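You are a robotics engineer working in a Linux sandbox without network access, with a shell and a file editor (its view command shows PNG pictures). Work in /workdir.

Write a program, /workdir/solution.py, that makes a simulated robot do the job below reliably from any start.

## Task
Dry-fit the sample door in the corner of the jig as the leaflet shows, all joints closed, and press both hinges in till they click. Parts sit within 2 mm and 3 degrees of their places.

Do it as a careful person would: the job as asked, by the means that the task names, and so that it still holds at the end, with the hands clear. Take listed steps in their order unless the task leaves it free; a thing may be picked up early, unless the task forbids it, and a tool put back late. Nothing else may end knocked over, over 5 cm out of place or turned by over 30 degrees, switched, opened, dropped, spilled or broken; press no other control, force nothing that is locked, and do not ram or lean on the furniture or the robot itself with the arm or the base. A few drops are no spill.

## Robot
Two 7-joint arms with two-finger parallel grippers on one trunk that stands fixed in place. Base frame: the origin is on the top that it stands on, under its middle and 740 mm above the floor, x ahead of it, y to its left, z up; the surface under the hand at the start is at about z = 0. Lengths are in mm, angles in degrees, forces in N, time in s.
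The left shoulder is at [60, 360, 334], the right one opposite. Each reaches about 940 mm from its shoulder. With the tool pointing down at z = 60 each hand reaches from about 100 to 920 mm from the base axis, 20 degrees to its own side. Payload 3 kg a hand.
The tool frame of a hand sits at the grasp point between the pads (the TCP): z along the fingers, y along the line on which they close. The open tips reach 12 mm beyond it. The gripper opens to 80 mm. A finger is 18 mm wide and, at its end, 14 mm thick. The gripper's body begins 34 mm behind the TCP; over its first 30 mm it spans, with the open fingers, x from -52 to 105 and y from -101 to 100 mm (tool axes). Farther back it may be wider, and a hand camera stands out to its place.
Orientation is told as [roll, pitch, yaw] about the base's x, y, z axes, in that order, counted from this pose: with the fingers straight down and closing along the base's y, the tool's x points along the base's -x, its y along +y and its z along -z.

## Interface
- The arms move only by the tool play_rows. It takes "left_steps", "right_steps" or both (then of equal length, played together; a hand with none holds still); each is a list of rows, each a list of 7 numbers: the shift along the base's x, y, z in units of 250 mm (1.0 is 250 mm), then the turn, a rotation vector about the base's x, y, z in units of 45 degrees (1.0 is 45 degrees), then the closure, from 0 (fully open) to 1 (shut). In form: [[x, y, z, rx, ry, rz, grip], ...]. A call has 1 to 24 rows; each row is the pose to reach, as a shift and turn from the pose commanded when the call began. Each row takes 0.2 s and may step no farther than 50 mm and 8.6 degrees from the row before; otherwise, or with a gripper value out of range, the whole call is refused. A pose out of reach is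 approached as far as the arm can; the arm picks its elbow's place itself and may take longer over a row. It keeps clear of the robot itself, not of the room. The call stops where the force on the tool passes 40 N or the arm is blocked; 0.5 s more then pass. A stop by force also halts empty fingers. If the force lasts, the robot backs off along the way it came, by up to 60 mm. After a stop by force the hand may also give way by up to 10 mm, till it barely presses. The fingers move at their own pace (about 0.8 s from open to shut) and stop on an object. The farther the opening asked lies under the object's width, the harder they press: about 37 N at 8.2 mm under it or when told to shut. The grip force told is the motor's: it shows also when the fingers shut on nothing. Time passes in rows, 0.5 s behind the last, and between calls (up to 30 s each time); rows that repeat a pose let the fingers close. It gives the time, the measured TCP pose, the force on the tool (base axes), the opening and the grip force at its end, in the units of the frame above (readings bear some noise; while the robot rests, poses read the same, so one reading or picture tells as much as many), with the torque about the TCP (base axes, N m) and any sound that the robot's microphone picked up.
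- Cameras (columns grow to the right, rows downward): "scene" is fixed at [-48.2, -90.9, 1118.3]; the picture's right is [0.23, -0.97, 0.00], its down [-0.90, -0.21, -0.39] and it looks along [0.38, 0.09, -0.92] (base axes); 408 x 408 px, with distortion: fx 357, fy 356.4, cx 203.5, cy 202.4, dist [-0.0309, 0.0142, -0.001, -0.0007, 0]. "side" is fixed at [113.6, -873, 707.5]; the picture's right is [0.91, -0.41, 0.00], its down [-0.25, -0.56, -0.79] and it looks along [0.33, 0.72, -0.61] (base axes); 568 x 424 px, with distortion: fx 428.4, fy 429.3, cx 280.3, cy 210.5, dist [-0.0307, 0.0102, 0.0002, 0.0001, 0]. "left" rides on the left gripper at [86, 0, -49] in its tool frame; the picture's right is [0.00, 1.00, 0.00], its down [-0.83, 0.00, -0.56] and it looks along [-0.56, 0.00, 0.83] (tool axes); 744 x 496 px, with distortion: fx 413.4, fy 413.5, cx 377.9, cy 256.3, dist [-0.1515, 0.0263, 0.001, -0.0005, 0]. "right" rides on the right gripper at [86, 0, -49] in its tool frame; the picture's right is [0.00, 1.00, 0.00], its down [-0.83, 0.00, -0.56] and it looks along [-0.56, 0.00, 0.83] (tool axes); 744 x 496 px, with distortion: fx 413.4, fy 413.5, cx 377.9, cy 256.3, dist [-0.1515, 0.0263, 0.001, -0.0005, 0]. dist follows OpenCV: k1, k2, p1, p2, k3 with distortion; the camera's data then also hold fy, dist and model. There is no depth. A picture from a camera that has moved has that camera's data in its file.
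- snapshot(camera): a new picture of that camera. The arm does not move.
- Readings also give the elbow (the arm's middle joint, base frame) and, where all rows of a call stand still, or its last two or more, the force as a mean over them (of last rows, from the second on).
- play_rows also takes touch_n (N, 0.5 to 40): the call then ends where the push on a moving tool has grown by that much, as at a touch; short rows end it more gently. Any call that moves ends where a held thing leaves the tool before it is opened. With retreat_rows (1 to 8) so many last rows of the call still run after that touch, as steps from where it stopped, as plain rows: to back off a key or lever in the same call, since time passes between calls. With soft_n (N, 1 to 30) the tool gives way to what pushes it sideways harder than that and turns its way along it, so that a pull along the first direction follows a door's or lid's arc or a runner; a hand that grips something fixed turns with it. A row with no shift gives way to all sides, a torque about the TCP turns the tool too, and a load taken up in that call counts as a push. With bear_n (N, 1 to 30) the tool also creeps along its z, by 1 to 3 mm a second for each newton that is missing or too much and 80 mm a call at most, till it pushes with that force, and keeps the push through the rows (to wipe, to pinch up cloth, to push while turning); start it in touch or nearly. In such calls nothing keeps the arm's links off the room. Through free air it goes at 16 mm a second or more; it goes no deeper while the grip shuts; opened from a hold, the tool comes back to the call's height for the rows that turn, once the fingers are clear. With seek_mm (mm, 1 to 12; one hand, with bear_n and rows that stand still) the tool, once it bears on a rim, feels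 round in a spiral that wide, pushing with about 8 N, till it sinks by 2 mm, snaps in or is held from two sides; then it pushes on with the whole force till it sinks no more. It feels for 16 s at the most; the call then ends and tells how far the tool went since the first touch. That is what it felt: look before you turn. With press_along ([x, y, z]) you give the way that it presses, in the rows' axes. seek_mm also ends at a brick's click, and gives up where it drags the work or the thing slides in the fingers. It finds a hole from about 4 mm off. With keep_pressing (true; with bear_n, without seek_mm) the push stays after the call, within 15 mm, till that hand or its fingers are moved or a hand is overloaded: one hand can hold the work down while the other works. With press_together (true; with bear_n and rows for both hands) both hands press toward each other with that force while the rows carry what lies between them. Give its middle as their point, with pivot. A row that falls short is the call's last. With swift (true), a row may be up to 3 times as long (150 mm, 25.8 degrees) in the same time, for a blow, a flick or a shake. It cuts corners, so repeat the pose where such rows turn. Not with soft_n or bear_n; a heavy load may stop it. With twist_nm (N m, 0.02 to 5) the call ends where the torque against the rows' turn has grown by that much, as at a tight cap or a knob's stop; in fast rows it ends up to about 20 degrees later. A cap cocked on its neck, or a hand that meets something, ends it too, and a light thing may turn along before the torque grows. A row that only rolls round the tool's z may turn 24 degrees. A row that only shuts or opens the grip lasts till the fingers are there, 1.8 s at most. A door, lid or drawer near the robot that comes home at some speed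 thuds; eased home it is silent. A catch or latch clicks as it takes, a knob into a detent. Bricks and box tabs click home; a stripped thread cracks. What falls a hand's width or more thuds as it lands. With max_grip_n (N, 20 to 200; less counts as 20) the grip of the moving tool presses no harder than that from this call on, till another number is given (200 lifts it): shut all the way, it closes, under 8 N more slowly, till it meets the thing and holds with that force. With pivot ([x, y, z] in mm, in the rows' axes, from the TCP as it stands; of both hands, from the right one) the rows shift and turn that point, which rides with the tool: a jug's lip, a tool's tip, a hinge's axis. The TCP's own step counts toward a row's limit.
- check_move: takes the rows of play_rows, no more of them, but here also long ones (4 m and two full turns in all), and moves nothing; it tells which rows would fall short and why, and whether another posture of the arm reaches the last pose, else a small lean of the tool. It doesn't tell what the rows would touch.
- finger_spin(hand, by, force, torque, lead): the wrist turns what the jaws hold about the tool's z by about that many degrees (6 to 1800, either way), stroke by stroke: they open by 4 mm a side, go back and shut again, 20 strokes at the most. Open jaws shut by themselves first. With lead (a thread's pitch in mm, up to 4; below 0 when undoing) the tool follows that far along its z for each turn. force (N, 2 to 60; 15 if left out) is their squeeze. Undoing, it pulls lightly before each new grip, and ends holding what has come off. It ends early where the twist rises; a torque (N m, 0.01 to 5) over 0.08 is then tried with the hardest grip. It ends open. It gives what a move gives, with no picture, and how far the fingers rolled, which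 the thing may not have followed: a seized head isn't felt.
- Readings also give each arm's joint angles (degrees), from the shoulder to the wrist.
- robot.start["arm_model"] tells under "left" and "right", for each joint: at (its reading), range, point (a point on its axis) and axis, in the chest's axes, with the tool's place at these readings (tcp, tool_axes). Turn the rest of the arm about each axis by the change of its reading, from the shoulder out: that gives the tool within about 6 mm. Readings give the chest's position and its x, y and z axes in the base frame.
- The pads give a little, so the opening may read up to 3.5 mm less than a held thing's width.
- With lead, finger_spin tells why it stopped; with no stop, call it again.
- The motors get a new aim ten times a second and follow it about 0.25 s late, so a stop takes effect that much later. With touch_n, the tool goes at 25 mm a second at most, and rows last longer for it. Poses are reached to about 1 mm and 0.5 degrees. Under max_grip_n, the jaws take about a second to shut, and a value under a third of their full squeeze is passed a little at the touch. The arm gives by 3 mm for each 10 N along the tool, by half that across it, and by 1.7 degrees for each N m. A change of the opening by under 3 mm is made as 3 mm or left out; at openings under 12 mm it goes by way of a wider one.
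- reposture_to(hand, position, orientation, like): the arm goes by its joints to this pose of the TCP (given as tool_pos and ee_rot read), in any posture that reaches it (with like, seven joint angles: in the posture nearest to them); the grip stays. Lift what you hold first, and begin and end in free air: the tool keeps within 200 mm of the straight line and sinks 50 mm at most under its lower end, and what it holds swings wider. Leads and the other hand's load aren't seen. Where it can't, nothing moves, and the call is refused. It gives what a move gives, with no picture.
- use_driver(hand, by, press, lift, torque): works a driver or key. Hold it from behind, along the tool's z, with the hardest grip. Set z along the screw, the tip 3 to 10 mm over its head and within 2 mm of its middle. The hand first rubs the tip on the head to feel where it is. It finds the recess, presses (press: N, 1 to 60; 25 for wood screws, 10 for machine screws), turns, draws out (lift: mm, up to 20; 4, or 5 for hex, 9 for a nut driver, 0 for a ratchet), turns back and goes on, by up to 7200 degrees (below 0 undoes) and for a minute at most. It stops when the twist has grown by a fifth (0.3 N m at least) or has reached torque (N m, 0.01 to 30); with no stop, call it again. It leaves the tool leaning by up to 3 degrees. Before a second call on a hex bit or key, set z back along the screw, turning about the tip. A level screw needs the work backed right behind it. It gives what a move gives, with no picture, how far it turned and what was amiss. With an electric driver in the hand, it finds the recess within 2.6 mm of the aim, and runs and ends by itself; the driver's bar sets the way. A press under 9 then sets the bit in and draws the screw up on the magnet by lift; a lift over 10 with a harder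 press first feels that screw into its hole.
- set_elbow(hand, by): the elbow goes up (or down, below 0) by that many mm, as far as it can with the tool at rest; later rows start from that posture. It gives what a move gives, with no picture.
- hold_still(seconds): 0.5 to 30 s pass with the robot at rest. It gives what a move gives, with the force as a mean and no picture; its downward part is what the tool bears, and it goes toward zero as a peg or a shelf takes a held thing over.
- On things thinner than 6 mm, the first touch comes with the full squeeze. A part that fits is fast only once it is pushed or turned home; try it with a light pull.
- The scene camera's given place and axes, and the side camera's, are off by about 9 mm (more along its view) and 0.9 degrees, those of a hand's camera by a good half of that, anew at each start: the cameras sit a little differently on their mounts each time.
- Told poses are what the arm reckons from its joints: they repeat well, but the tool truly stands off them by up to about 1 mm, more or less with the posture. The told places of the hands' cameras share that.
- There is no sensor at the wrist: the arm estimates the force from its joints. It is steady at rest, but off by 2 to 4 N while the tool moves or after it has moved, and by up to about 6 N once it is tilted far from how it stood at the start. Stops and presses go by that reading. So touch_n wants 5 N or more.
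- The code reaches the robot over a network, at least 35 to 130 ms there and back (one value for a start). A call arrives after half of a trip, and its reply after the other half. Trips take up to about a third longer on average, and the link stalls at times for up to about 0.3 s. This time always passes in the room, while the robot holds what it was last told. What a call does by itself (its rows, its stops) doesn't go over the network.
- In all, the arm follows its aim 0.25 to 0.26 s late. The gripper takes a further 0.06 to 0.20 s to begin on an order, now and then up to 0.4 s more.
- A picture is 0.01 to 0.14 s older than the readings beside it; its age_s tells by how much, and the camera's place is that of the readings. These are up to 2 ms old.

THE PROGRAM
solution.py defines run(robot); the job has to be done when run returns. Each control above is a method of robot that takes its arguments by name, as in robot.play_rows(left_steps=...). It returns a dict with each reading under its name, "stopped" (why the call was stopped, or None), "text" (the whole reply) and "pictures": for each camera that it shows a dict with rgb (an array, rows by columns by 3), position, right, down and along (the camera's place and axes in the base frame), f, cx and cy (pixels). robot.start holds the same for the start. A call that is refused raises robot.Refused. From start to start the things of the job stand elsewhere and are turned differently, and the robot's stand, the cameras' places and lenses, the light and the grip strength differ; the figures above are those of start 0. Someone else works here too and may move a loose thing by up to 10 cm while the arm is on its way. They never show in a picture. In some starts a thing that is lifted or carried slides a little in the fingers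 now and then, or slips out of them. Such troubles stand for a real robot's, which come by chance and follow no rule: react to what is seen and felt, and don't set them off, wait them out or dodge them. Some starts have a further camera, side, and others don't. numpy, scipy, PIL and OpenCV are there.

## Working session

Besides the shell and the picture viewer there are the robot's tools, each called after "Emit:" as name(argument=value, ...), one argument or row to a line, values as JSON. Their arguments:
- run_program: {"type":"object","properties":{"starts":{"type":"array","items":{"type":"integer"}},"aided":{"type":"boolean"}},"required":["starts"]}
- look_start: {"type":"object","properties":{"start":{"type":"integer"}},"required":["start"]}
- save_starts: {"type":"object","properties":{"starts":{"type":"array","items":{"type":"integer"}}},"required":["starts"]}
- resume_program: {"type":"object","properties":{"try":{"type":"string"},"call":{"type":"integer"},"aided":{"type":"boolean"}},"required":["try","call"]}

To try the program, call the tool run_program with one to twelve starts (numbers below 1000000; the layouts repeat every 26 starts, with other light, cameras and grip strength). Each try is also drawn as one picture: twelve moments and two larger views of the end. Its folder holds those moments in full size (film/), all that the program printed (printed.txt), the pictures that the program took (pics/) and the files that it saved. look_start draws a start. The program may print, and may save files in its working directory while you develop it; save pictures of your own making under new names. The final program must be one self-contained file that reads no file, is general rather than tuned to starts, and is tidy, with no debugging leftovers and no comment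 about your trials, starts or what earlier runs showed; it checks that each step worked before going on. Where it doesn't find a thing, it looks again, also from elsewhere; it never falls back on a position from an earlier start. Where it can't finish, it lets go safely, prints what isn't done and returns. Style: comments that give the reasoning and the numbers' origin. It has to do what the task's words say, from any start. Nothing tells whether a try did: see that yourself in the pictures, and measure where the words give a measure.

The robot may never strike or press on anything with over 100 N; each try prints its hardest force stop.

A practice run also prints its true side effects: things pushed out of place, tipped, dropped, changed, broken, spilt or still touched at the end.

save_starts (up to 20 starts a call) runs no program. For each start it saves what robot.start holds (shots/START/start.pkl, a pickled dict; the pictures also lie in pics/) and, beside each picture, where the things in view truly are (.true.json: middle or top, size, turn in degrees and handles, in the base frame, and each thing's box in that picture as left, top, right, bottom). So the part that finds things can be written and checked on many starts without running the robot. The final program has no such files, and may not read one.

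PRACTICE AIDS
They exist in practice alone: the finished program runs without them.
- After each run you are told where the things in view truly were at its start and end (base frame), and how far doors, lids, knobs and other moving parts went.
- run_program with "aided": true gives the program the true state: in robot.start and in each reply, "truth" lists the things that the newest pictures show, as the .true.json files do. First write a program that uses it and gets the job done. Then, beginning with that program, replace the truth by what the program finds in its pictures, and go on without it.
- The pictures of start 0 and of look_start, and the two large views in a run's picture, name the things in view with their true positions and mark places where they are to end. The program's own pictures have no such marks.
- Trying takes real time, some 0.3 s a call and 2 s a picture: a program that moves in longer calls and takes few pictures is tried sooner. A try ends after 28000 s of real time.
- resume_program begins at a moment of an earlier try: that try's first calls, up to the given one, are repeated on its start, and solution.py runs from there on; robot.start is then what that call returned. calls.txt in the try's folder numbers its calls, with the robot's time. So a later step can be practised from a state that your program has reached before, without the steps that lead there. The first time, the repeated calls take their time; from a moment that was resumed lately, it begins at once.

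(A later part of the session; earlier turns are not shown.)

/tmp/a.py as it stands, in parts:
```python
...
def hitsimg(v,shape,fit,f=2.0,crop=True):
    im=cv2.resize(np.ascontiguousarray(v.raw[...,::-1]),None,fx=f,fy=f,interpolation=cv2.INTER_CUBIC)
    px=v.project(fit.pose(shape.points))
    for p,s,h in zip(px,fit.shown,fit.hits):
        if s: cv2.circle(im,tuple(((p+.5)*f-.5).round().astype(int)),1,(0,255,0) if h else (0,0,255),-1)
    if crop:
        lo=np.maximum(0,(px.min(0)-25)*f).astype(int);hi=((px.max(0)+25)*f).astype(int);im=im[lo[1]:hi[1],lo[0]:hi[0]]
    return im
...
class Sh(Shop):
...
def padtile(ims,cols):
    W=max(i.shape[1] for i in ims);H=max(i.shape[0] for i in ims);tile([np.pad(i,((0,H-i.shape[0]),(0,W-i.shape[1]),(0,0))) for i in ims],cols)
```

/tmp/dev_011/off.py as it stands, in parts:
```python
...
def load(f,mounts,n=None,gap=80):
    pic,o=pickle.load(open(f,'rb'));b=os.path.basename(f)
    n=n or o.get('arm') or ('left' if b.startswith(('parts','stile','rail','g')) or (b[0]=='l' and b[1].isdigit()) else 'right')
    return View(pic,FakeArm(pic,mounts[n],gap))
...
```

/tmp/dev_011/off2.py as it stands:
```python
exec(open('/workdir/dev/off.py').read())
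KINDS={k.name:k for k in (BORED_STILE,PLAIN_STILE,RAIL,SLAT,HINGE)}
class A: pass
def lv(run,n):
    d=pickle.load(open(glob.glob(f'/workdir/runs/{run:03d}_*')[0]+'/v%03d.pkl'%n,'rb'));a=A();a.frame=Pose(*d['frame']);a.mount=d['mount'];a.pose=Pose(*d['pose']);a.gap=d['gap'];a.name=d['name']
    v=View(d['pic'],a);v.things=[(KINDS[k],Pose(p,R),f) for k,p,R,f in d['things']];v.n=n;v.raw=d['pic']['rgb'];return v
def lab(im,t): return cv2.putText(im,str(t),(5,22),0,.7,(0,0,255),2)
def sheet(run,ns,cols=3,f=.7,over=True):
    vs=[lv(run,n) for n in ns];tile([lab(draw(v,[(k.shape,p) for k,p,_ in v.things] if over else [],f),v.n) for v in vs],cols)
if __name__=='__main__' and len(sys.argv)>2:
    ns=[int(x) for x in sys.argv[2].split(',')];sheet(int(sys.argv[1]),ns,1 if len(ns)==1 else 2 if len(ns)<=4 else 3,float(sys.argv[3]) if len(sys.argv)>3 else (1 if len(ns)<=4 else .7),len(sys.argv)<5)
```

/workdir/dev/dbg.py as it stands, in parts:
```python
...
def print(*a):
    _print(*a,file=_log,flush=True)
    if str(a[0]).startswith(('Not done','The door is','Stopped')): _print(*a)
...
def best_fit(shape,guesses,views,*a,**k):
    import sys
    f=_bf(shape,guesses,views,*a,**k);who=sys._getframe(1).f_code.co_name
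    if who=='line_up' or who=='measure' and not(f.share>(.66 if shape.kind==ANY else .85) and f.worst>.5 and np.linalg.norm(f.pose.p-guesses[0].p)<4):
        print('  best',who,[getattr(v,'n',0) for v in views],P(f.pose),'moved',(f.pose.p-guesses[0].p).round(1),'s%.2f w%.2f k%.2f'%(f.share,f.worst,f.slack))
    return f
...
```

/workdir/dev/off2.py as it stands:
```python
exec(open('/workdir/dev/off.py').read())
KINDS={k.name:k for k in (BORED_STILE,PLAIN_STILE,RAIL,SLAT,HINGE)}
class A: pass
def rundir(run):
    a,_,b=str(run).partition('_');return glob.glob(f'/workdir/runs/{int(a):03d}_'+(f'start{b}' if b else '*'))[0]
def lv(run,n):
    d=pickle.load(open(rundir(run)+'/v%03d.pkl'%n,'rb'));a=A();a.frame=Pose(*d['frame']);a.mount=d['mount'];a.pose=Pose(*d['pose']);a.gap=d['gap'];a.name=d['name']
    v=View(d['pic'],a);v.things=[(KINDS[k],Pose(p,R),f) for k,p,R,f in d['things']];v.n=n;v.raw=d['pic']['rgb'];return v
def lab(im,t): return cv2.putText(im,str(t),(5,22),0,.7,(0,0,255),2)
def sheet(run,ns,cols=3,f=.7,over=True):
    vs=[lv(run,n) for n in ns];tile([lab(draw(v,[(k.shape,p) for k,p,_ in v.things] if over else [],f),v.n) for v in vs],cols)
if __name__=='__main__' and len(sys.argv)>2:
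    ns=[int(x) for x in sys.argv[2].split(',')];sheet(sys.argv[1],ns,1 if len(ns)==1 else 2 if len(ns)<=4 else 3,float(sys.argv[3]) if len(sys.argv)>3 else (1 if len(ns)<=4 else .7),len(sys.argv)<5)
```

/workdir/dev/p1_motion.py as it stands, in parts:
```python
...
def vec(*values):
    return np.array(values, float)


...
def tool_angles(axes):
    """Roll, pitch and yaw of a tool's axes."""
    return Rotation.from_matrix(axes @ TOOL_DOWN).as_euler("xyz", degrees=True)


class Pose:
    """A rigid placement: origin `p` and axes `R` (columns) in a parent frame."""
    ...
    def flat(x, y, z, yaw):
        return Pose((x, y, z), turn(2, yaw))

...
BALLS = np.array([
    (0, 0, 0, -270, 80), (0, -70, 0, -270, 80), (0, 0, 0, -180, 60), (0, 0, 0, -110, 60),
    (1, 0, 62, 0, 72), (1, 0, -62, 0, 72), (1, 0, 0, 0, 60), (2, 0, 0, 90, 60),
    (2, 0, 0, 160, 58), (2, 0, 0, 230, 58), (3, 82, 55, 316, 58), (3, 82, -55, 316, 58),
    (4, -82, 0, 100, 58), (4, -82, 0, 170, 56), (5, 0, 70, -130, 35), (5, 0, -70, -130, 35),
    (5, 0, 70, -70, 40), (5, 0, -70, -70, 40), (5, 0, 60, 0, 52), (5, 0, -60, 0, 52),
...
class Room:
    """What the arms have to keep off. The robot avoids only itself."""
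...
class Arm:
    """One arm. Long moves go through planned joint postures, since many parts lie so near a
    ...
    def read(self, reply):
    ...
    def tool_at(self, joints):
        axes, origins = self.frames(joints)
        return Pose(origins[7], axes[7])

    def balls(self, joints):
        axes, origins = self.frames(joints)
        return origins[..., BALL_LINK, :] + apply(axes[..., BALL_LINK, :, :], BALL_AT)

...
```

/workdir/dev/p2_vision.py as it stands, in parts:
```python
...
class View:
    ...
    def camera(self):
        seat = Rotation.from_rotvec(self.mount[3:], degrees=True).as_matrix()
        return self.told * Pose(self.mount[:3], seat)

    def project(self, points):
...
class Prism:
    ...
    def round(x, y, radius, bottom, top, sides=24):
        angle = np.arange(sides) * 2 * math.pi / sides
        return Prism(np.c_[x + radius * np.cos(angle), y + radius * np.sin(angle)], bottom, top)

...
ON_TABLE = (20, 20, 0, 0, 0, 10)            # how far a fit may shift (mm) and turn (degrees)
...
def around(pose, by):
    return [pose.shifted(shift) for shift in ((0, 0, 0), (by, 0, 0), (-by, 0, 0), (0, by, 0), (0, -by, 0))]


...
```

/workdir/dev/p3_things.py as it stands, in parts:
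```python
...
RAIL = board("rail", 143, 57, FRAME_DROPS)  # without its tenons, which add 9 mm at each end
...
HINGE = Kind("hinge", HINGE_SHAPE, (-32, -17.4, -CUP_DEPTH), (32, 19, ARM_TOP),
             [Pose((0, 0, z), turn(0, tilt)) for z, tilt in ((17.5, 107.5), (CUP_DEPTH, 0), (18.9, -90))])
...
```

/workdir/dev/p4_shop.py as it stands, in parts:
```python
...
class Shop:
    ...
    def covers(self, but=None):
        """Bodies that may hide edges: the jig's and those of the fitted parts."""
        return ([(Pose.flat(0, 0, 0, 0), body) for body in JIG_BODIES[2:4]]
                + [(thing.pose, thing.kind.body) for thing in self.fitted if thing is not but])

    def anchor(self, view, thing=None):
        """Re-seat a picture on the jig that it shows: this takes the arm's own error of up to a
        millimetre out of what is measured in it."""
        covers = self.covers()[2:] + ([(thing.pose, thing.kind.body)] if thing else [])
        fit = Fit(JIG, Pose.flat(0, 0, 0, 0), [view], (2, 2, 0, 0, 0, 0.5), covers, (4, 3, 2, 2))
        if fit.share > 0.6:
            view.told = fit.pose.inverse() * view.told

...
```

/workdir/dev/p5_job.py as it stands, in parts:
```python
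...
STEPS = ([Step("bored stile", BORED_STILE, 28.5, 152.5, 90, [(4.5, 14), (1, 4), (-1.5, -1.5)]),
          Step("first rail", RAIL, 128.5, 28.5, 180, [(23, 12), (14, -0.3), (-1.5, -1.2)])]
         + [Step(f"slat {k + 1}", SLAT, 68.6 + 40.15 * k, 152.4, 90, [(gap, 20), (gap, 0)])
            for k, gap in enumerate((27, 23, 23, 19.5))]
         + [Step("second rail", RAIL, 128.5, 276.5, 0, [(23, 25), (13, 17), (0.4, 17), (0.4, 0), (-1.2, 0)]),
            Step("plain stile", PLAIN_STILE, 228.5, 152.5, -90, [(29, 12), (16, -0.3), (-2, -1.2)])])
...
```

View /workdir/runs/020_start86/film.png

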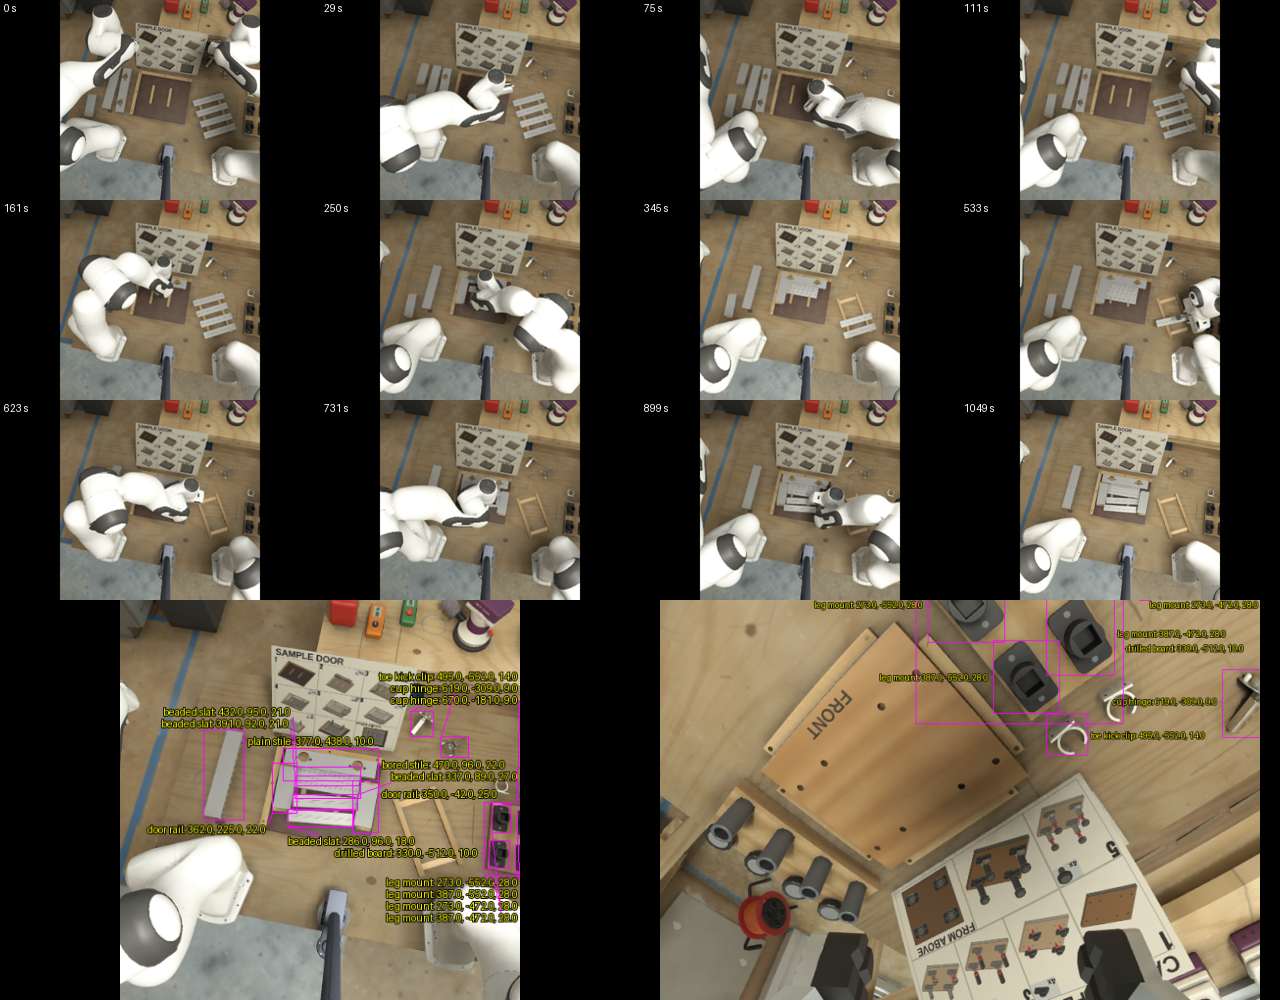

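```bash
cd /workdir; cat > /tmp/q.py <<'EOF'
exec(open('/tmp/a.py').read())
ims=[]
for n in (60,63):
    v=lv('20_86',n);sh=Sh(v);t=[t for t in sh.loose if t.kind is RAIL][0];sh.anchor(v,t)
    for p in (STEPS[6].place,Pose.flat(177.3,275.7,31,0)):
        f=best_fit(RAIL.shape,around(p,4),[v],ON_TABLE,sh.covers(t));print(n,f.pose.p,f.share,f.worst,np.bincount(RAIL.shape.group,f.shown),np.bincount(RAIL.shape.group,f.hits),v.camera.p)
        ims.append(hitsimg(v,RAIL.shape,f,1.2,False))
padtile(ims,2)
EOF
python3 /tmp/q.py
```

```text
60 [131.12 276.56  31.  ] 0.63 0.0 [36. 14. 36. 14.] [25.  0. 25. 13.] [129.84 243.81 257.88]
60 [177.76 276.23  31.  ] 1.0 1.0 [36. 14. 36. 14.] [36. 14. 36. 14.] [129.84 243.81 257.88]
63 [ 23.67 276.27  31.  ] 0.5 0.5714285714285714 [ 0. 14.  2.  0.] [0. 8. 2. 0.] [182.82 406.99 156.48]
63 [178.21 275.6   31.  ] 0.8064516129032258 0.5172413793103449 [29. 14. 36. 14.] [15. 14. 36. 10.] [182.82 406.99 156.48]
```

View /tmp/l.png

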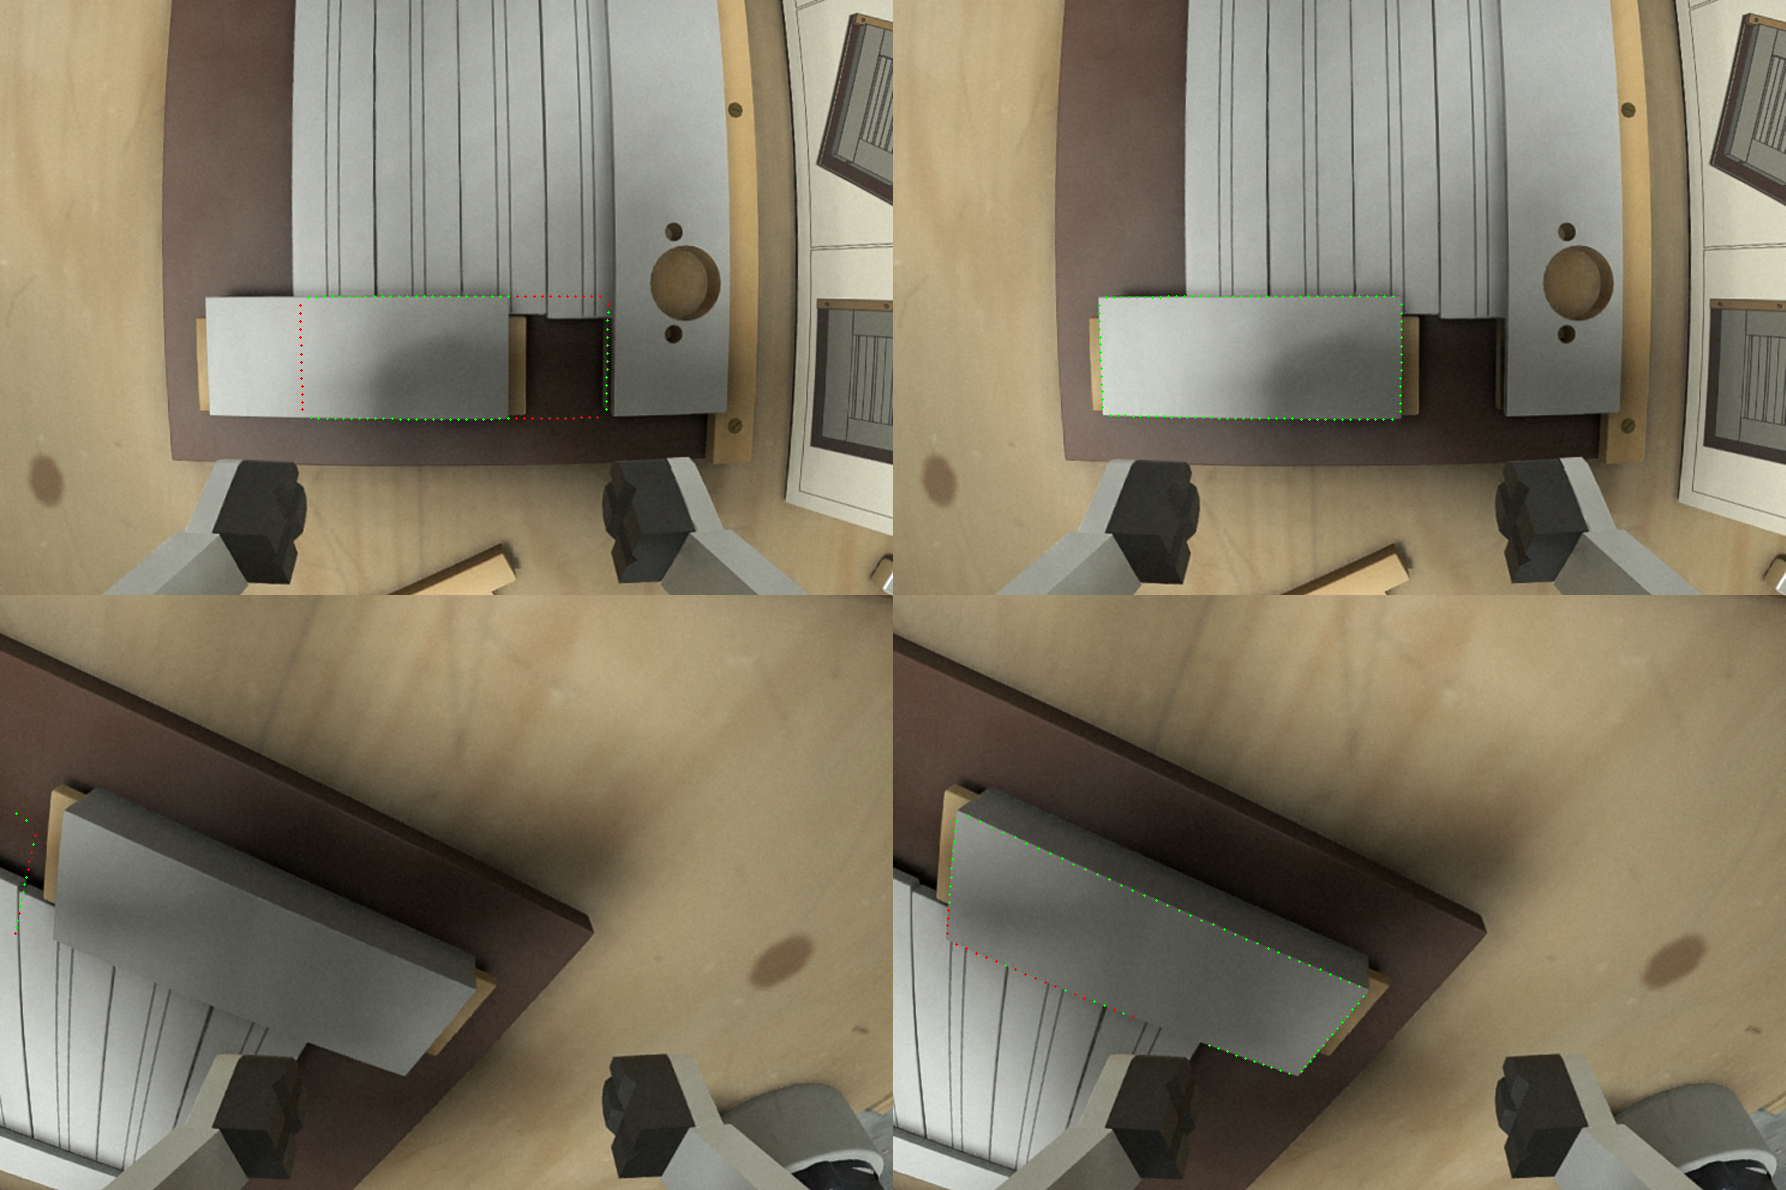

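```bash
cd /workdir; sed -n '52,112p' runs/020_start66/log.txt | cut -c1-210; echo; sed -n '95,135p' runs/020_start70/log.txt | cut -c1-330
```

```text
t492 REVIEW (-0.5 0.6 0.1) (-0.2 0.6 0.1) (-0.0 0.7 0.2) (-0.0 1.2 0.2) (-0.0 0.8 0.1) (-1.3 1.8 0.4)
 groove rail [ 329.4 -233.2   19. ] y-44.7 t0.0 True
t517 second rail offset [200.9, -509.74, -12.0] yaw -44.70  t0.0
 > lay
  glide cost inf
t563 second rail offset [23.6, 24.69, 0.0] yaw 0.09  t0.0
 > slide [0. 0.] False
t582 second rail offset [-0.3, 0.82, 0.0] yaw 0.01  t0.0
 > slide [ 0.  -0.6] False
t597 second rail offset [-0.25, 0.7, 0.0] yaw -0.00  t0.0
t600 REVIEW (-1.1 0.6 -0.0) (-0.5 -0.0 0.0) (0.0 0.0 0.0) (0.0 0.0 0.0) (0.0 0.0 0.0) (-1.8 1.4 0.4) (-0.7 1.0 -0.1)
 groove plain stile [  76.5 -166.7   19. ] y180.0 t0.0 True
t606 plain stile offset [-151.97, -319.17, -12.0] yaw -90.00  t0.0
 > lay
  glide cost 14.5
  REFUSED [-33, 35, 79, 146, 128, -31, -17] own 82 room 138
  REFUSED [30, 7, 22, 145, -89, -8, -60] own 108 room 176
  REFUSED [26, 8, 19, 147, -85, -8, -63] own 103 room 161
  REFUSED [29, 11, -5, 152, -91, -15, -62] own 83 room 121
  REFUSED [30, 8, 11, 149, -87, -10, -59] own 96 room 149
  REFUSED [11, 4, 11, 158, -92, -6, -52] own 59 room 125
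  TROUBLE the left arm finds no way to [258. 164. 104.]
  best measure [62] [158.7 351.4  77.9] y32.6 t36.6 moved [3.9 7.2 0. ] s0.23 w0.14 k1.55
  fit measure [62] [160.3 357.9  66.9] y30.4 t39.2 moved [  1.6   6.4 -11. ] s0.48 w0.07 k3.27 
 > search
  best measure [64] [150.7 356.4  43.6] y33.1 t0.0 moved [-2.4 -2.1  0. ] s0.61 w0.21 k1.34
  fit measure [64] [156.5 360.6  40.9] y33.6 t4.4 moved [ 5.8  4.2 -2.7] s0.93 w0.50 k1.37 
  best measure [65] [156.1 359.2  40.9] y33.3 t4.4 moved [-0.4 -1.4  0. ] s0.49 w0.18 k2.25
  best measure [66] [169.6 364.6  40.9] y33.7 t4.4 moved [13.1  4.   0. ] s0.74 w0.00 k14.30
  fit measure [66] [169.6 364.7  41. ] y33.4 t4.7 moved [-0.   0.1  0.1] s0.72 w0.00 k63.25 
  side not seen 1
 groove plain stile [156.5 360.6  40.9] y-146.4 t4.4 False
t682 plain stile offset [-72.01, 208.06, 9.95] yaw -56.43  t4.4
 > lay
  best measure [67] [160.1 362.7  40.9] y-146.5 t4.4 moved [3.6 2.2 0. ] s0.89 w0.21 k5.87
  fit measure [67] [153.7 358.5  41.6] y-146.5 t4.5 moved [-6.4 -4.2  0.7] s0.90 w0.43 k3.39 
  TROUBLE the plain stile is not where it was
  best measure [69] [ 25.7 287.4  40.9] y-146.8 t4.4 moved [-131.1  -74.     0. ] s0.75 w0.07 k8.11
  fit measure [69] [ 26.6 287.4  41.4] y-146.2 t5.0 moved [0.9 0.  0.4] s0.75 w0.07 k7.78 
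  side not seen 1
 groove plain stile [156.8 361.5  40.9] y33.7 t4.4 False
t696 plain stile offset [-71.66, 208.96, 9.95] yaw 123.71  t4.4
 > lay
  best measure [71] [165.  366.   40.9] y33.5 t4.4 moved [8.2 4.5 0. ] s0.85 w0.00 k5.67
  fit measure [71] [158.3 361.5  41.6] y33.5 t4.5 moved [-6.7 -4.5  0.6] s0.90 w0.36 k3.40 
  TROUBLE the plain stile is not where it was
  best measure [73] [157.  360.   40.9] y33.4 t4.4 moved [ 0.4 -1.6  0. ] s0.50 w0.00 k1.13
  best measure [74] [158.5 356.   40.9] y33.5 t4.4 moved [ 1.9 -5.5  0. ] s0.90 w0.79 k1.24
 groove plain stile [156.6 361.6  40.9] y33.7 t4.4 False
t716 plain stile offset [-71.9, 209.05, 9.95] yaw 123.70  t4.4
 > lay
  best measure [75] [167.8 368.2  40.9] y33.6 t4.4 moved [11.2  6.6  0. ] s0.96 w0.92 k5.49
  move r t740 aim [257.5 194.5  38. ] d [-0.2 -0.   0. ] F [-0.9  0.1 -0.1] gap 56.3 J [70, 22, -3, 142, 5, 15, -27] stopped in row 5 (right hand): the force on the tool changed by as much as  
  best measure [76] [256.2 168.5  31. ] y-89.9 t0.0 moved [-1.2  4.   0. ] s0.84 w0.00 k63.25
  fit measure [76] [256.1 168.5  31.2] y-89.9 t0.3 moved [-0.1 -0.   0.2] s0.84 w0.00 k63.25 
 > search
 groove plain stile [255.9 177.6  31. ] y-90.1 t0.0 True
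t761 plain stile offset [27.43, 25.08, 0.0] yaw -0.15  t0.0
 > lay
t786 plain stile offset [29.77, 13.4, 0.0] yaw -0.06  t0.0
 > slide [0. 0.] False

  move l t796 aim [10.5 61.9 86.4] d [-0.5  0.5  4.9] F [ 2.9 -2.5 15.3] gap 18.0 J [32, 18, -1, 137, 0, 25, 31]  
  move l t797 aim [10.5 61.9 84.4] d [-0.6  0.4  6.7] F [ 2.8 -2.5 19.6] gap 18.0 J [32, 18, -1, 137, 0, 24, 31]  
  HEARD snap t798 [ 5.  -2.8 22.2]
  move l t798 aim [10.5 61.9 82.4] d [-0.8  0.8  7.7] F [ 5.  -2.8 22.2] gap 18.0 J [32, 18, -1, 137, 0, 24, 31]  
t805 REVIEW (-0.5 1.0 -0.0) (0.0 0.2 0.0) (0.0 0.0 0.0) (0.0 0.0 0.0) (0.0 0.0 0.0) (0.0 0.0 0.0) (-0.0 0.7 -0.1) (0.1 0.4 -0.1)
  best measure [76] [-184.5  472.3   17.5] y73.2 t107.5 moved [-0.2  0.2  0. ] s0.50 w0.37 k0.34
  fit measure [76] [-194.5  471.3   -4.5] y77.3 t110.9 moved [-10.  -1. -22.] s0.51 w0.35 k4.88 
 > search
  best measure [78] [-185.6  470.5   17.5] y75.4 t107.5 moved [-0.9 -2.8  0. ] s0.52 w0.43 k0.28
  fit measure [78] [-195.5  470.9   -5.3] y76.2 t112.1 moved [ -9.9   0.4 -22.8] s0.58 w0.48 k4.48 
  best measure [77, 78] [-184.9  472.6   17.5] y73.5 t107.5 moved [-0.3 -0.7  0. ] s0.56 w0.45 k0.31
  fit measure [77, 78] [-184.7  472.7   16.6] y75.7 t104.6 moved [ 0.3  0.1 -0.9] s0.64 w0.35 k1.50 
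t827 hinge [-184.9  472.6   17.5] y73.5 t107.5
 > stage
  move r t834 aim [-179.5  501.8   81.5] d [0. 0. 0.] F [2.1 0.5 0. ] gap 65.4 J [-2, 33, 4, 112, -4, 34, 111] stopped in row 2 (right hand): the force on the tool passed its limit at 40 
   TEXT stopped in row 2 (right hand): the force on the tool passed its limit at 40 N (the readings are from after the stop); the commanded pose is now the measured one | right joints allow a turn about the tool's z of: [40.0, -350.0] / stops so far: 1, the hardest at 40 N / stopped in row 2 (right hand): the force on the tool p
  TROUBLE the right hand was stopped near [-179.  502.   81.]: stopped in row 2 (right hand): the force on the tool passed its limit at 40 N (the readings are from after the stop); the commanded pose is now the measured one
  best measure [80] [-183.   472.5   17.5] y75.2 t107.5 moved [ 1.1 -0.1  0. ] s0.60 w0.40 k0.34
  fit measure [80] [-195.2  471.6   -1.1] y75.3 t113.7 moved [-12.2  -0.9 -18.6] s0.55 w0.34 k4.67 
t838 hinge [-183.   472.5   17.5] y75.2 t107.5
 > stage
  best measure [81] [-183.7  472.3   17.5] y75.2 t107.5 moved [-0.7 -0.2  0. ] s0.67 w0.45 k0.47
  gap0 r t848 aim [-137.4  460.1   15.3] d [0.4 0.2 0.2] F [-0.6  0.7  0.3] gap 18.0 J [1, 37, 5, 118, -7, 25, 40]  
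  glide cost inf
  best measure [82] [128.6  99.3  41.8] y-179.8 t107.5 moved [0.1 0.8 0. ] s0.68 w0.48 k0.24
t874 hinge [128.6  99.3  41.8] y-179.8 t107.5
 > stand_up
  gap0 l t893 aim [128.2 159.1  42.6] d [-0.4  0.6  0. ] F [ 0.5 -1.6  0.5] gap 17.6 J [60, 39, -2, 109, -22, 75, -18]  
  best measure [84] [150.4 279.8  42.5] y0.1 t0.0 moved [ 0.4 -0.2  0. ] s0.48 w0.37 k0.24
  fit measure [84] [150.2 281.   34.2] y1.0 t0.8 moved [-0.2  1.2 -8.3] s0.58 w0.32 k1.45 
 > search
  best measure [86] [150.5 279.9  42.5] y0.2 t0.0 moved [-0.1  1.   0. ] s0.52 w0.37 k0.23
t936 hinge [150.5 279.9  42.5] y0.2 t0.0
 > press_in
  best measure [87] [150.4 280.1  42.5] y0.8 t0.0 moved [-0.1  0.2  0. ] s0.71 w0.50 k0.22
  gap0 l t952 aim [150.2 291.8 101.2] d [-0.3 -0.1 -0.1] F [-0.4 -0.3  2.7] gap 18.0 J [53, 25, 6, 122, -5, 33, -26]  
  best line_up [88] [ 22.6 243.6  59.3] y89.5 t0.9 moved [ 0.4 -0.2  0.4] s0.83 w0.69 k0.47
  fit line_up [88] [ 22.  243.1  31. ] y90.1 t0.0 moved [-0.1 -0.5  0. ] s1.00 w1.00 k0.22 
  lineup [ 0.4 -0.5 -0.3] [ 10.8 243.   89.4] y0.3 t179.1
  inserted [ 0.3 -0.2  2.4] l t964 aim [ 10.9 242.6  91.9] d [ 0.2  0.2 -0.1] F [-1.1 -0.5  1.6] gap 18.0 J [60, 32, -14, 112, 12, 36, 38]  
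  move l t967 aim [ 10.9 242.6  85.9] d [-0.4  0.2  5.1] F [-0.1 -1.1 13. ] gap 18.0 J [60, 33, -14, 112, 12, 36, 38]  
```

```bash
cd /workdir; grep -n -i "refus" runs/020_start66/calls.txt | cut -c1-600 | head -8; grep -n -i "refus" runs/020_start86/calls.txt | cut -c1-600 | head -3; sed -n 100,103p runs/020_start66/calls.txt | cut -c1-300; ls runs/020_start66 | grep -v "^v"
```

```text
100 145.3 s play_rows
101 146.8 s play_rows
102 148.0 s play_rows
103 148.7 s play_rows
calls.txt
film
film.png
log.txt
pics
printed.txt
solution.py
```

```bash
cd /workdir; cat > /tmp/q.py <<'EOF'
exec(open('/tmp/a.py').read())
ims=[]
for n in (76,78,80,81,82,84,86,87):
    v=lv('20_70',n);sh=Sh(v);t=[t for t in sh.loose if t.kind is HINGE][0]
    if n>81: sh.anchor(v,t)
    f=best_fit(HINGE.shape,around(t.pose,4),[v],ON_TABLE,sh.covers(t));print(n,f.pose.p,round(f.share,2),round(f.worst,2),np.bincount(HINGE.shape.group,f.shown),np.bincount(HINGE.shape.group,f.hits),v.camera.p-f.pose.p)
    d=np.linalg.norm(v.camera.p-f.pose.p);ims.append(hitsimg(v,HINGE.shape,f,d/110))
padtile(ims,4)
EOF
python3 /tmp/q.py; grep -h "best measure" runs/020_*/log.txt | grep "t107\|42.5\]" | cut -c1-120
```

```text
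76 [-184.45  472.27   17.5 ] 0.5 0.37 [42. 46. 40. 31.] [19. 17. 27. 17.] [ 95.62  -3.69 206.93]
78 [-183.42  472.55   17.5 ] 0.56 0.21 [42. 45. 41. 31.] [ 9. 30. 26. 24.] [ 93.11  -2.09 206.41]
80 [-183.04  472.51   17.5 ] 0.6 0.4 [42. 46. 41. 31.] [17. 35. 24. 20.] [ 94.39  -1.12 207.57]
81 [-183.7   472.29   17.5 ] 0.67 0.45 [42. 40. 20. 28.] [33. 18. 16. 20.] [114.61 -53.26 118.8 ]
82 [128.58  99.33  41.77] 0.68 0.48 [42. 36. 34.  0.] [20. 30. 26.  0.] [  6.45  35.44 183.13]
84 [150.41 279.83  42.5 ] 0.48 0.37 [46. 38.  6. 49.] [17. 26.  6. 18.] [ -2.15 -31.16 179.75]
86 [150.53 279.92  42.5 ] 0.52 0.37 [46. 38.  6. 49.] [17. 25.  6. 24.] [ -0.02 -33.4  180.15]
87 [150.12 280.    42.5 ] 0.72 0.5 [46. 38.  8. 49.] [23. 34.  7. 38.] [ -3.39 -71.7  175.82]
  best measure [89] [110.7 279.6  42.5] y24.5 t0.0 moved [ 0.7 -0.4  0. ] s0.64 w0.46 k0.22
  best measure [95] [128.2 100.8  41.8] y178.9 t107.5 moved [-0.3  2.3  0. ] s0.65 w0.63 k0.25
  best measure [98] [150.4 279.1  42.5] y-0.0 t0.0 moved [-0.1 -0.5  0. ] s0.74 w0.37 k0.22
  best measure [68] [-124.8  588.5   17.5] y79.2 t107.5 moved [0.1 0.8 0. ] s0.52 w0.38 k0.30
  best measure [72] [150.9 279.2  42.5] y0.2 t0.0 moved [ 0.9 -0.8  0. ] s0.64 w0.50 k0.25
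  best measure [73] [150.3 279.4  42.5] y0.3 t0.0 moved [-0.6  0.2  0. ] s0.73 w0.48 k0.21
  best measure [76] [-184.5  472.3   17.5] y73.2 t107.5 moved [-0.2  0.2  0. ] s0.50 w0.37 k0.34
  best measure [78] [-185.6  470.5   17.5] y75.4 t107.5 moved [-0.9 -2.8  0. ] s0.52 w0.43 k0.28
  best measure [77, 78] [-184.9  472.6   17.5] y73.5 t107.5 moved [-0.3 -0.7  0. ] s0.56 w0.45 k0.31
  best measure [80] [-183.   472.5   17.5] y75.2 t107.5 moved [ 1.1 -0.1  0. ] s0.60 w0.40 k0.34
  best measure [81] [-183.7  472.3   17.5] y75.2 t107.5 moved [-0.7 -0.2  0. ] s0.67 w0.45 k0.47
  best measure [82] [128.6  99.3  41.8] y-179.8 t107.5 moved [0.1 0.8 0. ] s0.68 w0.48 k0.24
  best measure [84] [150.4 279.8  42.5] y0.1 t0.0 moved [ 0.4 -0.2  0. ] s0.48 w0.37 k0.24
  best measure [86] [150.5 279.9  42.5] y0.2 t0.0 moved [-0.1  1.   0. ] s0.52 w0.37 k0.23
  best measure [87] [150.4 280.1  42.5] y0.8 t0.0 moved [-0.1  0.2  0. ] s0.71 w0.50 k0.22
  best measure [68] [-33.  494.1  17.5] y135.8 t107.5 moved [0.8 0.9 0. ] s0.59 w0.55 k0.34
  best measure [76] [-214.2  403.1   17.5] y75.6 t107.5 moved [0.7 0.9 0. ] s0.64 w0.56 k0.33
  best measure [78] [128.   99.1  41.8] y-179.7 t107.5 moved [-0.5  0.6  0. ] s0.61 w0.43 k0.35
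  best measure [79] [127.3  99.8  41.8] y-180.0 t107.5 moved [-0.7  0.7  0. ] s0.63 w0.55 k0.26
  best measure [80] [149.1 278.9  42.5] y0.5 t0.0 moved [-0.9 -1.1  0. ] s0.66 w0.49 k0.20
  best measure [81] [150.4 278.4  42.5] y0.8 t0.0 moved [ 1.3 -0.5  0. ] s0.70 w0.50 k0.24
  best measure [82] [155.1 299.3  42.5] y-0.0 t0.8 moved [ 4.3 -1.4  0. ] s0.59 w0.11 k0.61
```

View /tmp/l.png

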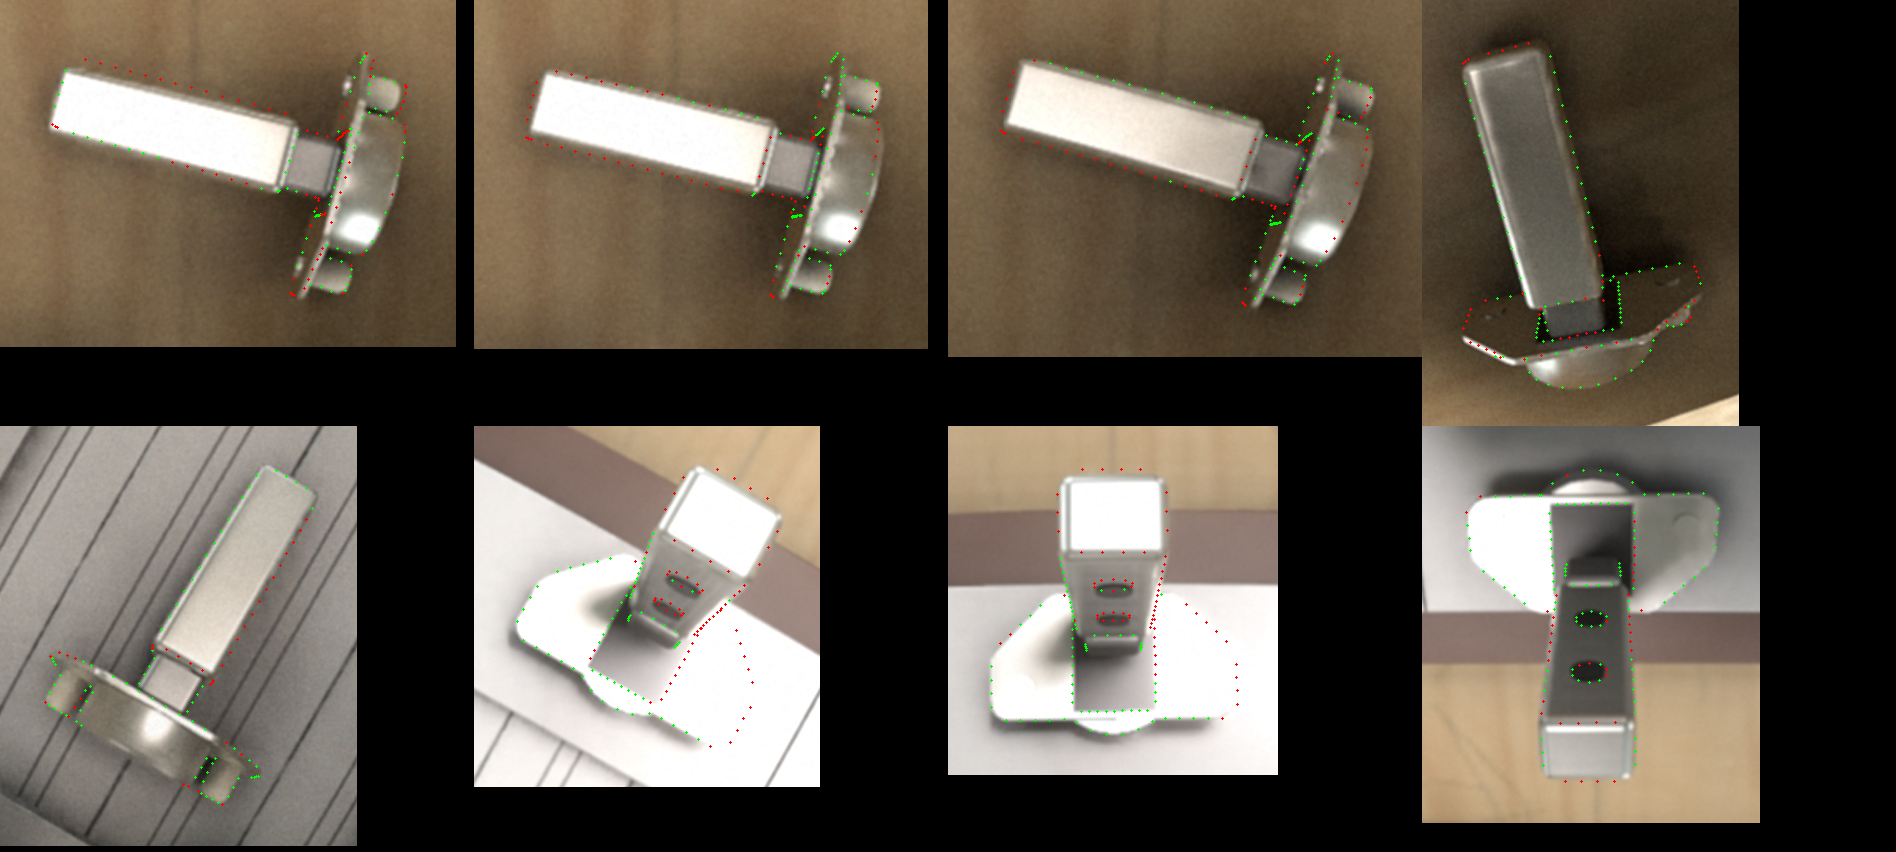

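```bash
cd /workdir; cat > /tmp/q.py <<'EOF'
exec(open('/tmp/a.py').read())
st=pickle.load(open('/workdir/shots/18/start.pkl','rb'))
class R: start=st
a=Arm(R,'right',Room());v=lv('20_70',79);fr=v.arm.frame;print(fr.p,fr.yaw)
q=np.array([-2, 33, 4, 112, -4, 34, 111.]);b=a.balls(q);print(a.tool_at(q).p,tool_angles(a.tool_at(q).R))
for B,p in zip(BALLS,b):
    if B[0]==7: print(B,p.round(), 'xmax',(p[0]+B[4]).round(),'zmin',(p[2]-B[4]).round())
print(v.arm.pose.p,tool_angles(v.arm.pose.R))
sheet('20_70',[79,80,81,77],2,1,False)
EOF
python3 /tmp/q.py; grep -n "snapshot" runs/020_start70/calls.txt | sed -n '80,81p'; grep -n "snapshot" runs/020_start66/calls.txt | sed -n '62,63p';  grep -n "snapshot" runs/020_start86/calls.txt | sed -n '46,48p'; grep -n "lay\|best measure \[4" runs/020_start86/log.txt | head -12
```

```text
[500.61 159.25   0.  ] -179.97698954741387
[ 680.77 -338.72   82.24] [   1.09    0.29 -106.37]
[   7.    0.    0. -235.   48.] [ 676. -339.  317.] xmax 724.0 zmin 269.0
[   7.    0.    0. -185.   48.] [ 677. -339.  267.] xmax 725.0 zmin 219.0
[   7.    0.    0. -130.   50.] [ 678. -339.  212.] xmax 728.0 zmin 162.0
[  7.   0.  70. -66.  33.] [ 747. -358.  150.] xmax 780.0 zmin 117.0
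[  7.   0. -70. -66.  33.] [ 612. -319.  147.] xmax 645.0 zmin 114.0
[  7.   0.  25. -66.  33.] [ 703. -346.  149.] xmax 736.0 zmin 116.0
[  7.   0. -25. -66.  33.] [ 655. -332.  148.] xmax 688.0 zmin 115.0
[  7.  86.   0. -52.  24.] [ 704. -256.  135.] xmax 728.0 zmin 111.0
[  7.  55.   0. -85.  18.] [ 695. -286.  167.] xmax 713.0 zmin 149.0
[  7. -32.   0. -60.  24.] [ 671. -369.  142.] xmax 695.0 zmin 118.0
[   7.  -48.  -48. -135.   30.] [ 619. -371.  216.] xmax 649.0 zmin 186.0
[   7.    0.   95. -115.   12.] [ 770. -365.  199.] xmax 782.0 zmin 187.0
[  7.   0.  46. -14.  12.] [ 725. -352.   97.] xmax 737.0 zmin 85.0
[  7.   0. -46. -14.  12.] [ 636. -326.   95.] xmax 648.0 zmin 83.0
[-179.69  501.42   89.7 ] [ 0.5   0.2  73.18]
550:550 833.2 s snapshot
554:554 838.2 s snapshot
426:426 616.2 s snapshot
445:445 655.1 s snapshot
283:283 401.4 s snapshot
287:287 406.4 s snapshot
300:300 430.4 s snapshot
15: > lay
22: > lay
28: > lay
34: > lay
40: > lay
47: > lay
55: > lay
62: > lay
68: > lay
72: > lay
81: > lay
94: > lay
```

View /tmp/l.png

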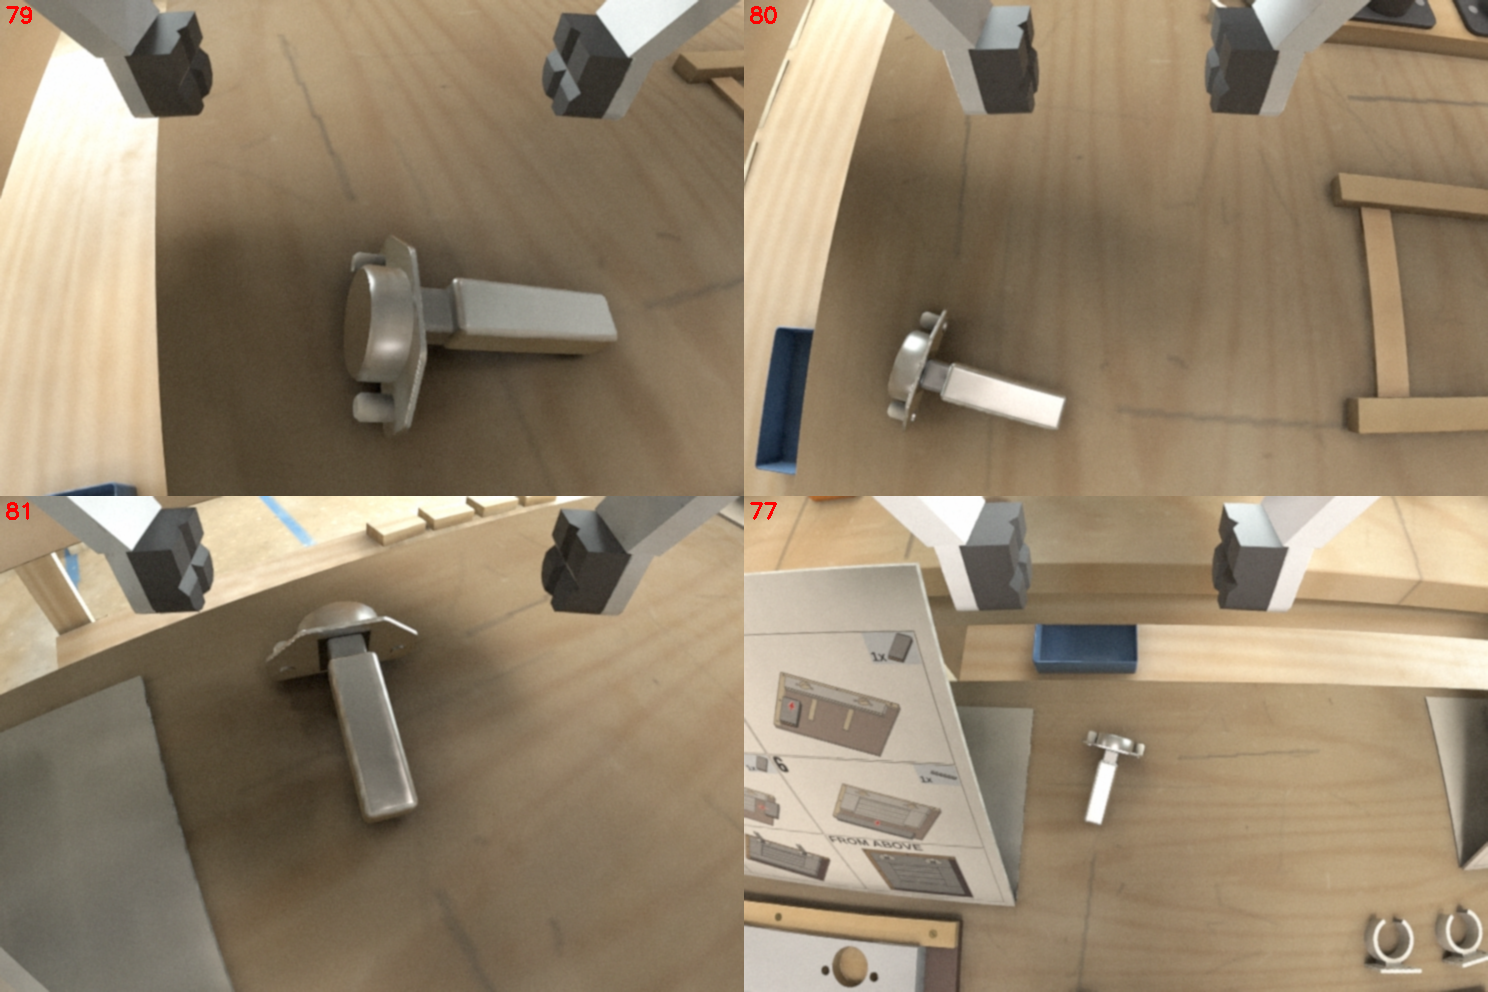

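```bash
cd /workdir; cat > /tmp/q.py <<'EOF'
exec(open('/tmp/a.py').read())
ims=[]
for run,n in (('20_70',77),('20_70',19),('20_70',18),('20_70',15)):
    v=lv(run,n);im=cv2.resize(np.ascontiguousarray(v.raw[...,::-1]),None,fx=1.3,fy=1.3)
    for x,z,c in ((-287,160,(0,0,255)),(-270,160,(255,0,0)),(-287,0,(0,255,0))):
        for p in v.project(vec(*[(x,y,z) for y in range(-400,900,12)])): cv2.circle(im,tuple((p*1.3).astype(int)),1,c,-1)
    ims.append(im[::-1,::-1]);print(v.camera.p)
padtile(ims,2)
EOF
python3 /tmp/q.py; python3 dev/mkres.py 20_66 61 > /tmp/state.py; sed -n '410,430p' runs/020_start66/calls.txt | tr '\n' ';'; grep -n "snapshot" runs/020_start66/calls.txt | sed -n '60,63p'; cat dev/mkres.py
```

```text
[-69.59 469.63 396.24]
[166.37 497.66 374.69]
[-86.32 502.92 374.02]
[ 53.07 152.39 377.3 ]
410 592.6 s play_rows;411 593.5 s play_rows;412 595.1 s reposture_to;413 596.7 s reposture_to;414 596.8 s snapshot;415 598.3 s reposture_to;416 599.7 s reposture_to;417 599.7 s snapshot;418 601.6 s reposture_to;419 603.9 s reposture_to;420 603.9 s snapshot;421 606.2 s reposture_to;422 606.2 s snapshot;423 613.3 s reposture_to;424 614.8 s reposture_to;425 616.1 s play_rows;426 616.2 s snapshot;427 617.6 s play_rows;428 619.1 s play_rows;429 620.2 s play_rows;430 622.1 s play_rows;420:420 603.9 s snapshot
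422:422 606.2 s snapshot
426:426 616.2 s snapshot
445:445 655.1 s snapshot
import sys,pickle,glob,numpy as np
a,_,b=sys.argv[1].partition('_');n=int(sys.argv[2])
d0=glob.glob(f'/workdir/runs/{int(a):03d}_'+(f'start{b}' if b else '*'))[0]
arms={}
for f in sorted(glob.glob(d0+'/v*.pkl')):
    if int(f[-7:-4])>n: break
    d=pickle.load(open(f,'rb'));arms[d['name']]=(d['frame'][0].tolist(),d['frame'][1].tolist(),d['mount'].tolist())
am=pickle.load(open(glob.glob('/workdir/shots/0/start.pkl')[0],'rb'))['arm_model']
am={k:{'range':np.array(am[k]['range']).tolist()} for k in ('left','right')}
print('STATE=',dict(arms=arms,busy=d['name'],am=am,things=[(k,p.tolist(),R.tolist(),f) for k,p,R,f in d['things']]))
print('''
def restore(robot):
    robot.start=dict(robot.start);robot.start.setdefault('arm_model',STATE['am'])
    if 'left_ee_rot' not in robot.start: robot.start.update(robot.hold_still(seconds=0.5))
    j=Joiner(robot);K={k.name:k for k in NEEDED}
    for a in list(j.arms):
        if a.name in STATE['arms']:
            p,R,m=STATE['arms'][a.name];a.shift_frame(Pose(p,R));a.mount[:]=m
            if a.name==STATE['busy']: j.busy=a
            if a.reply[a.name+'_gripper_force']>10: a.closure=1.0
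    for k,p,R,f in STATE['things']:
        t=Thing(K[k],Pose(p,R));t.groove_known|=f;(j.fitted if f else j.loose).append(t)
    j.mark_room(j.arms[0].frame,Pose.flat(-44,157,0,90),240);j.mark_hinges()
    return j
''')
```

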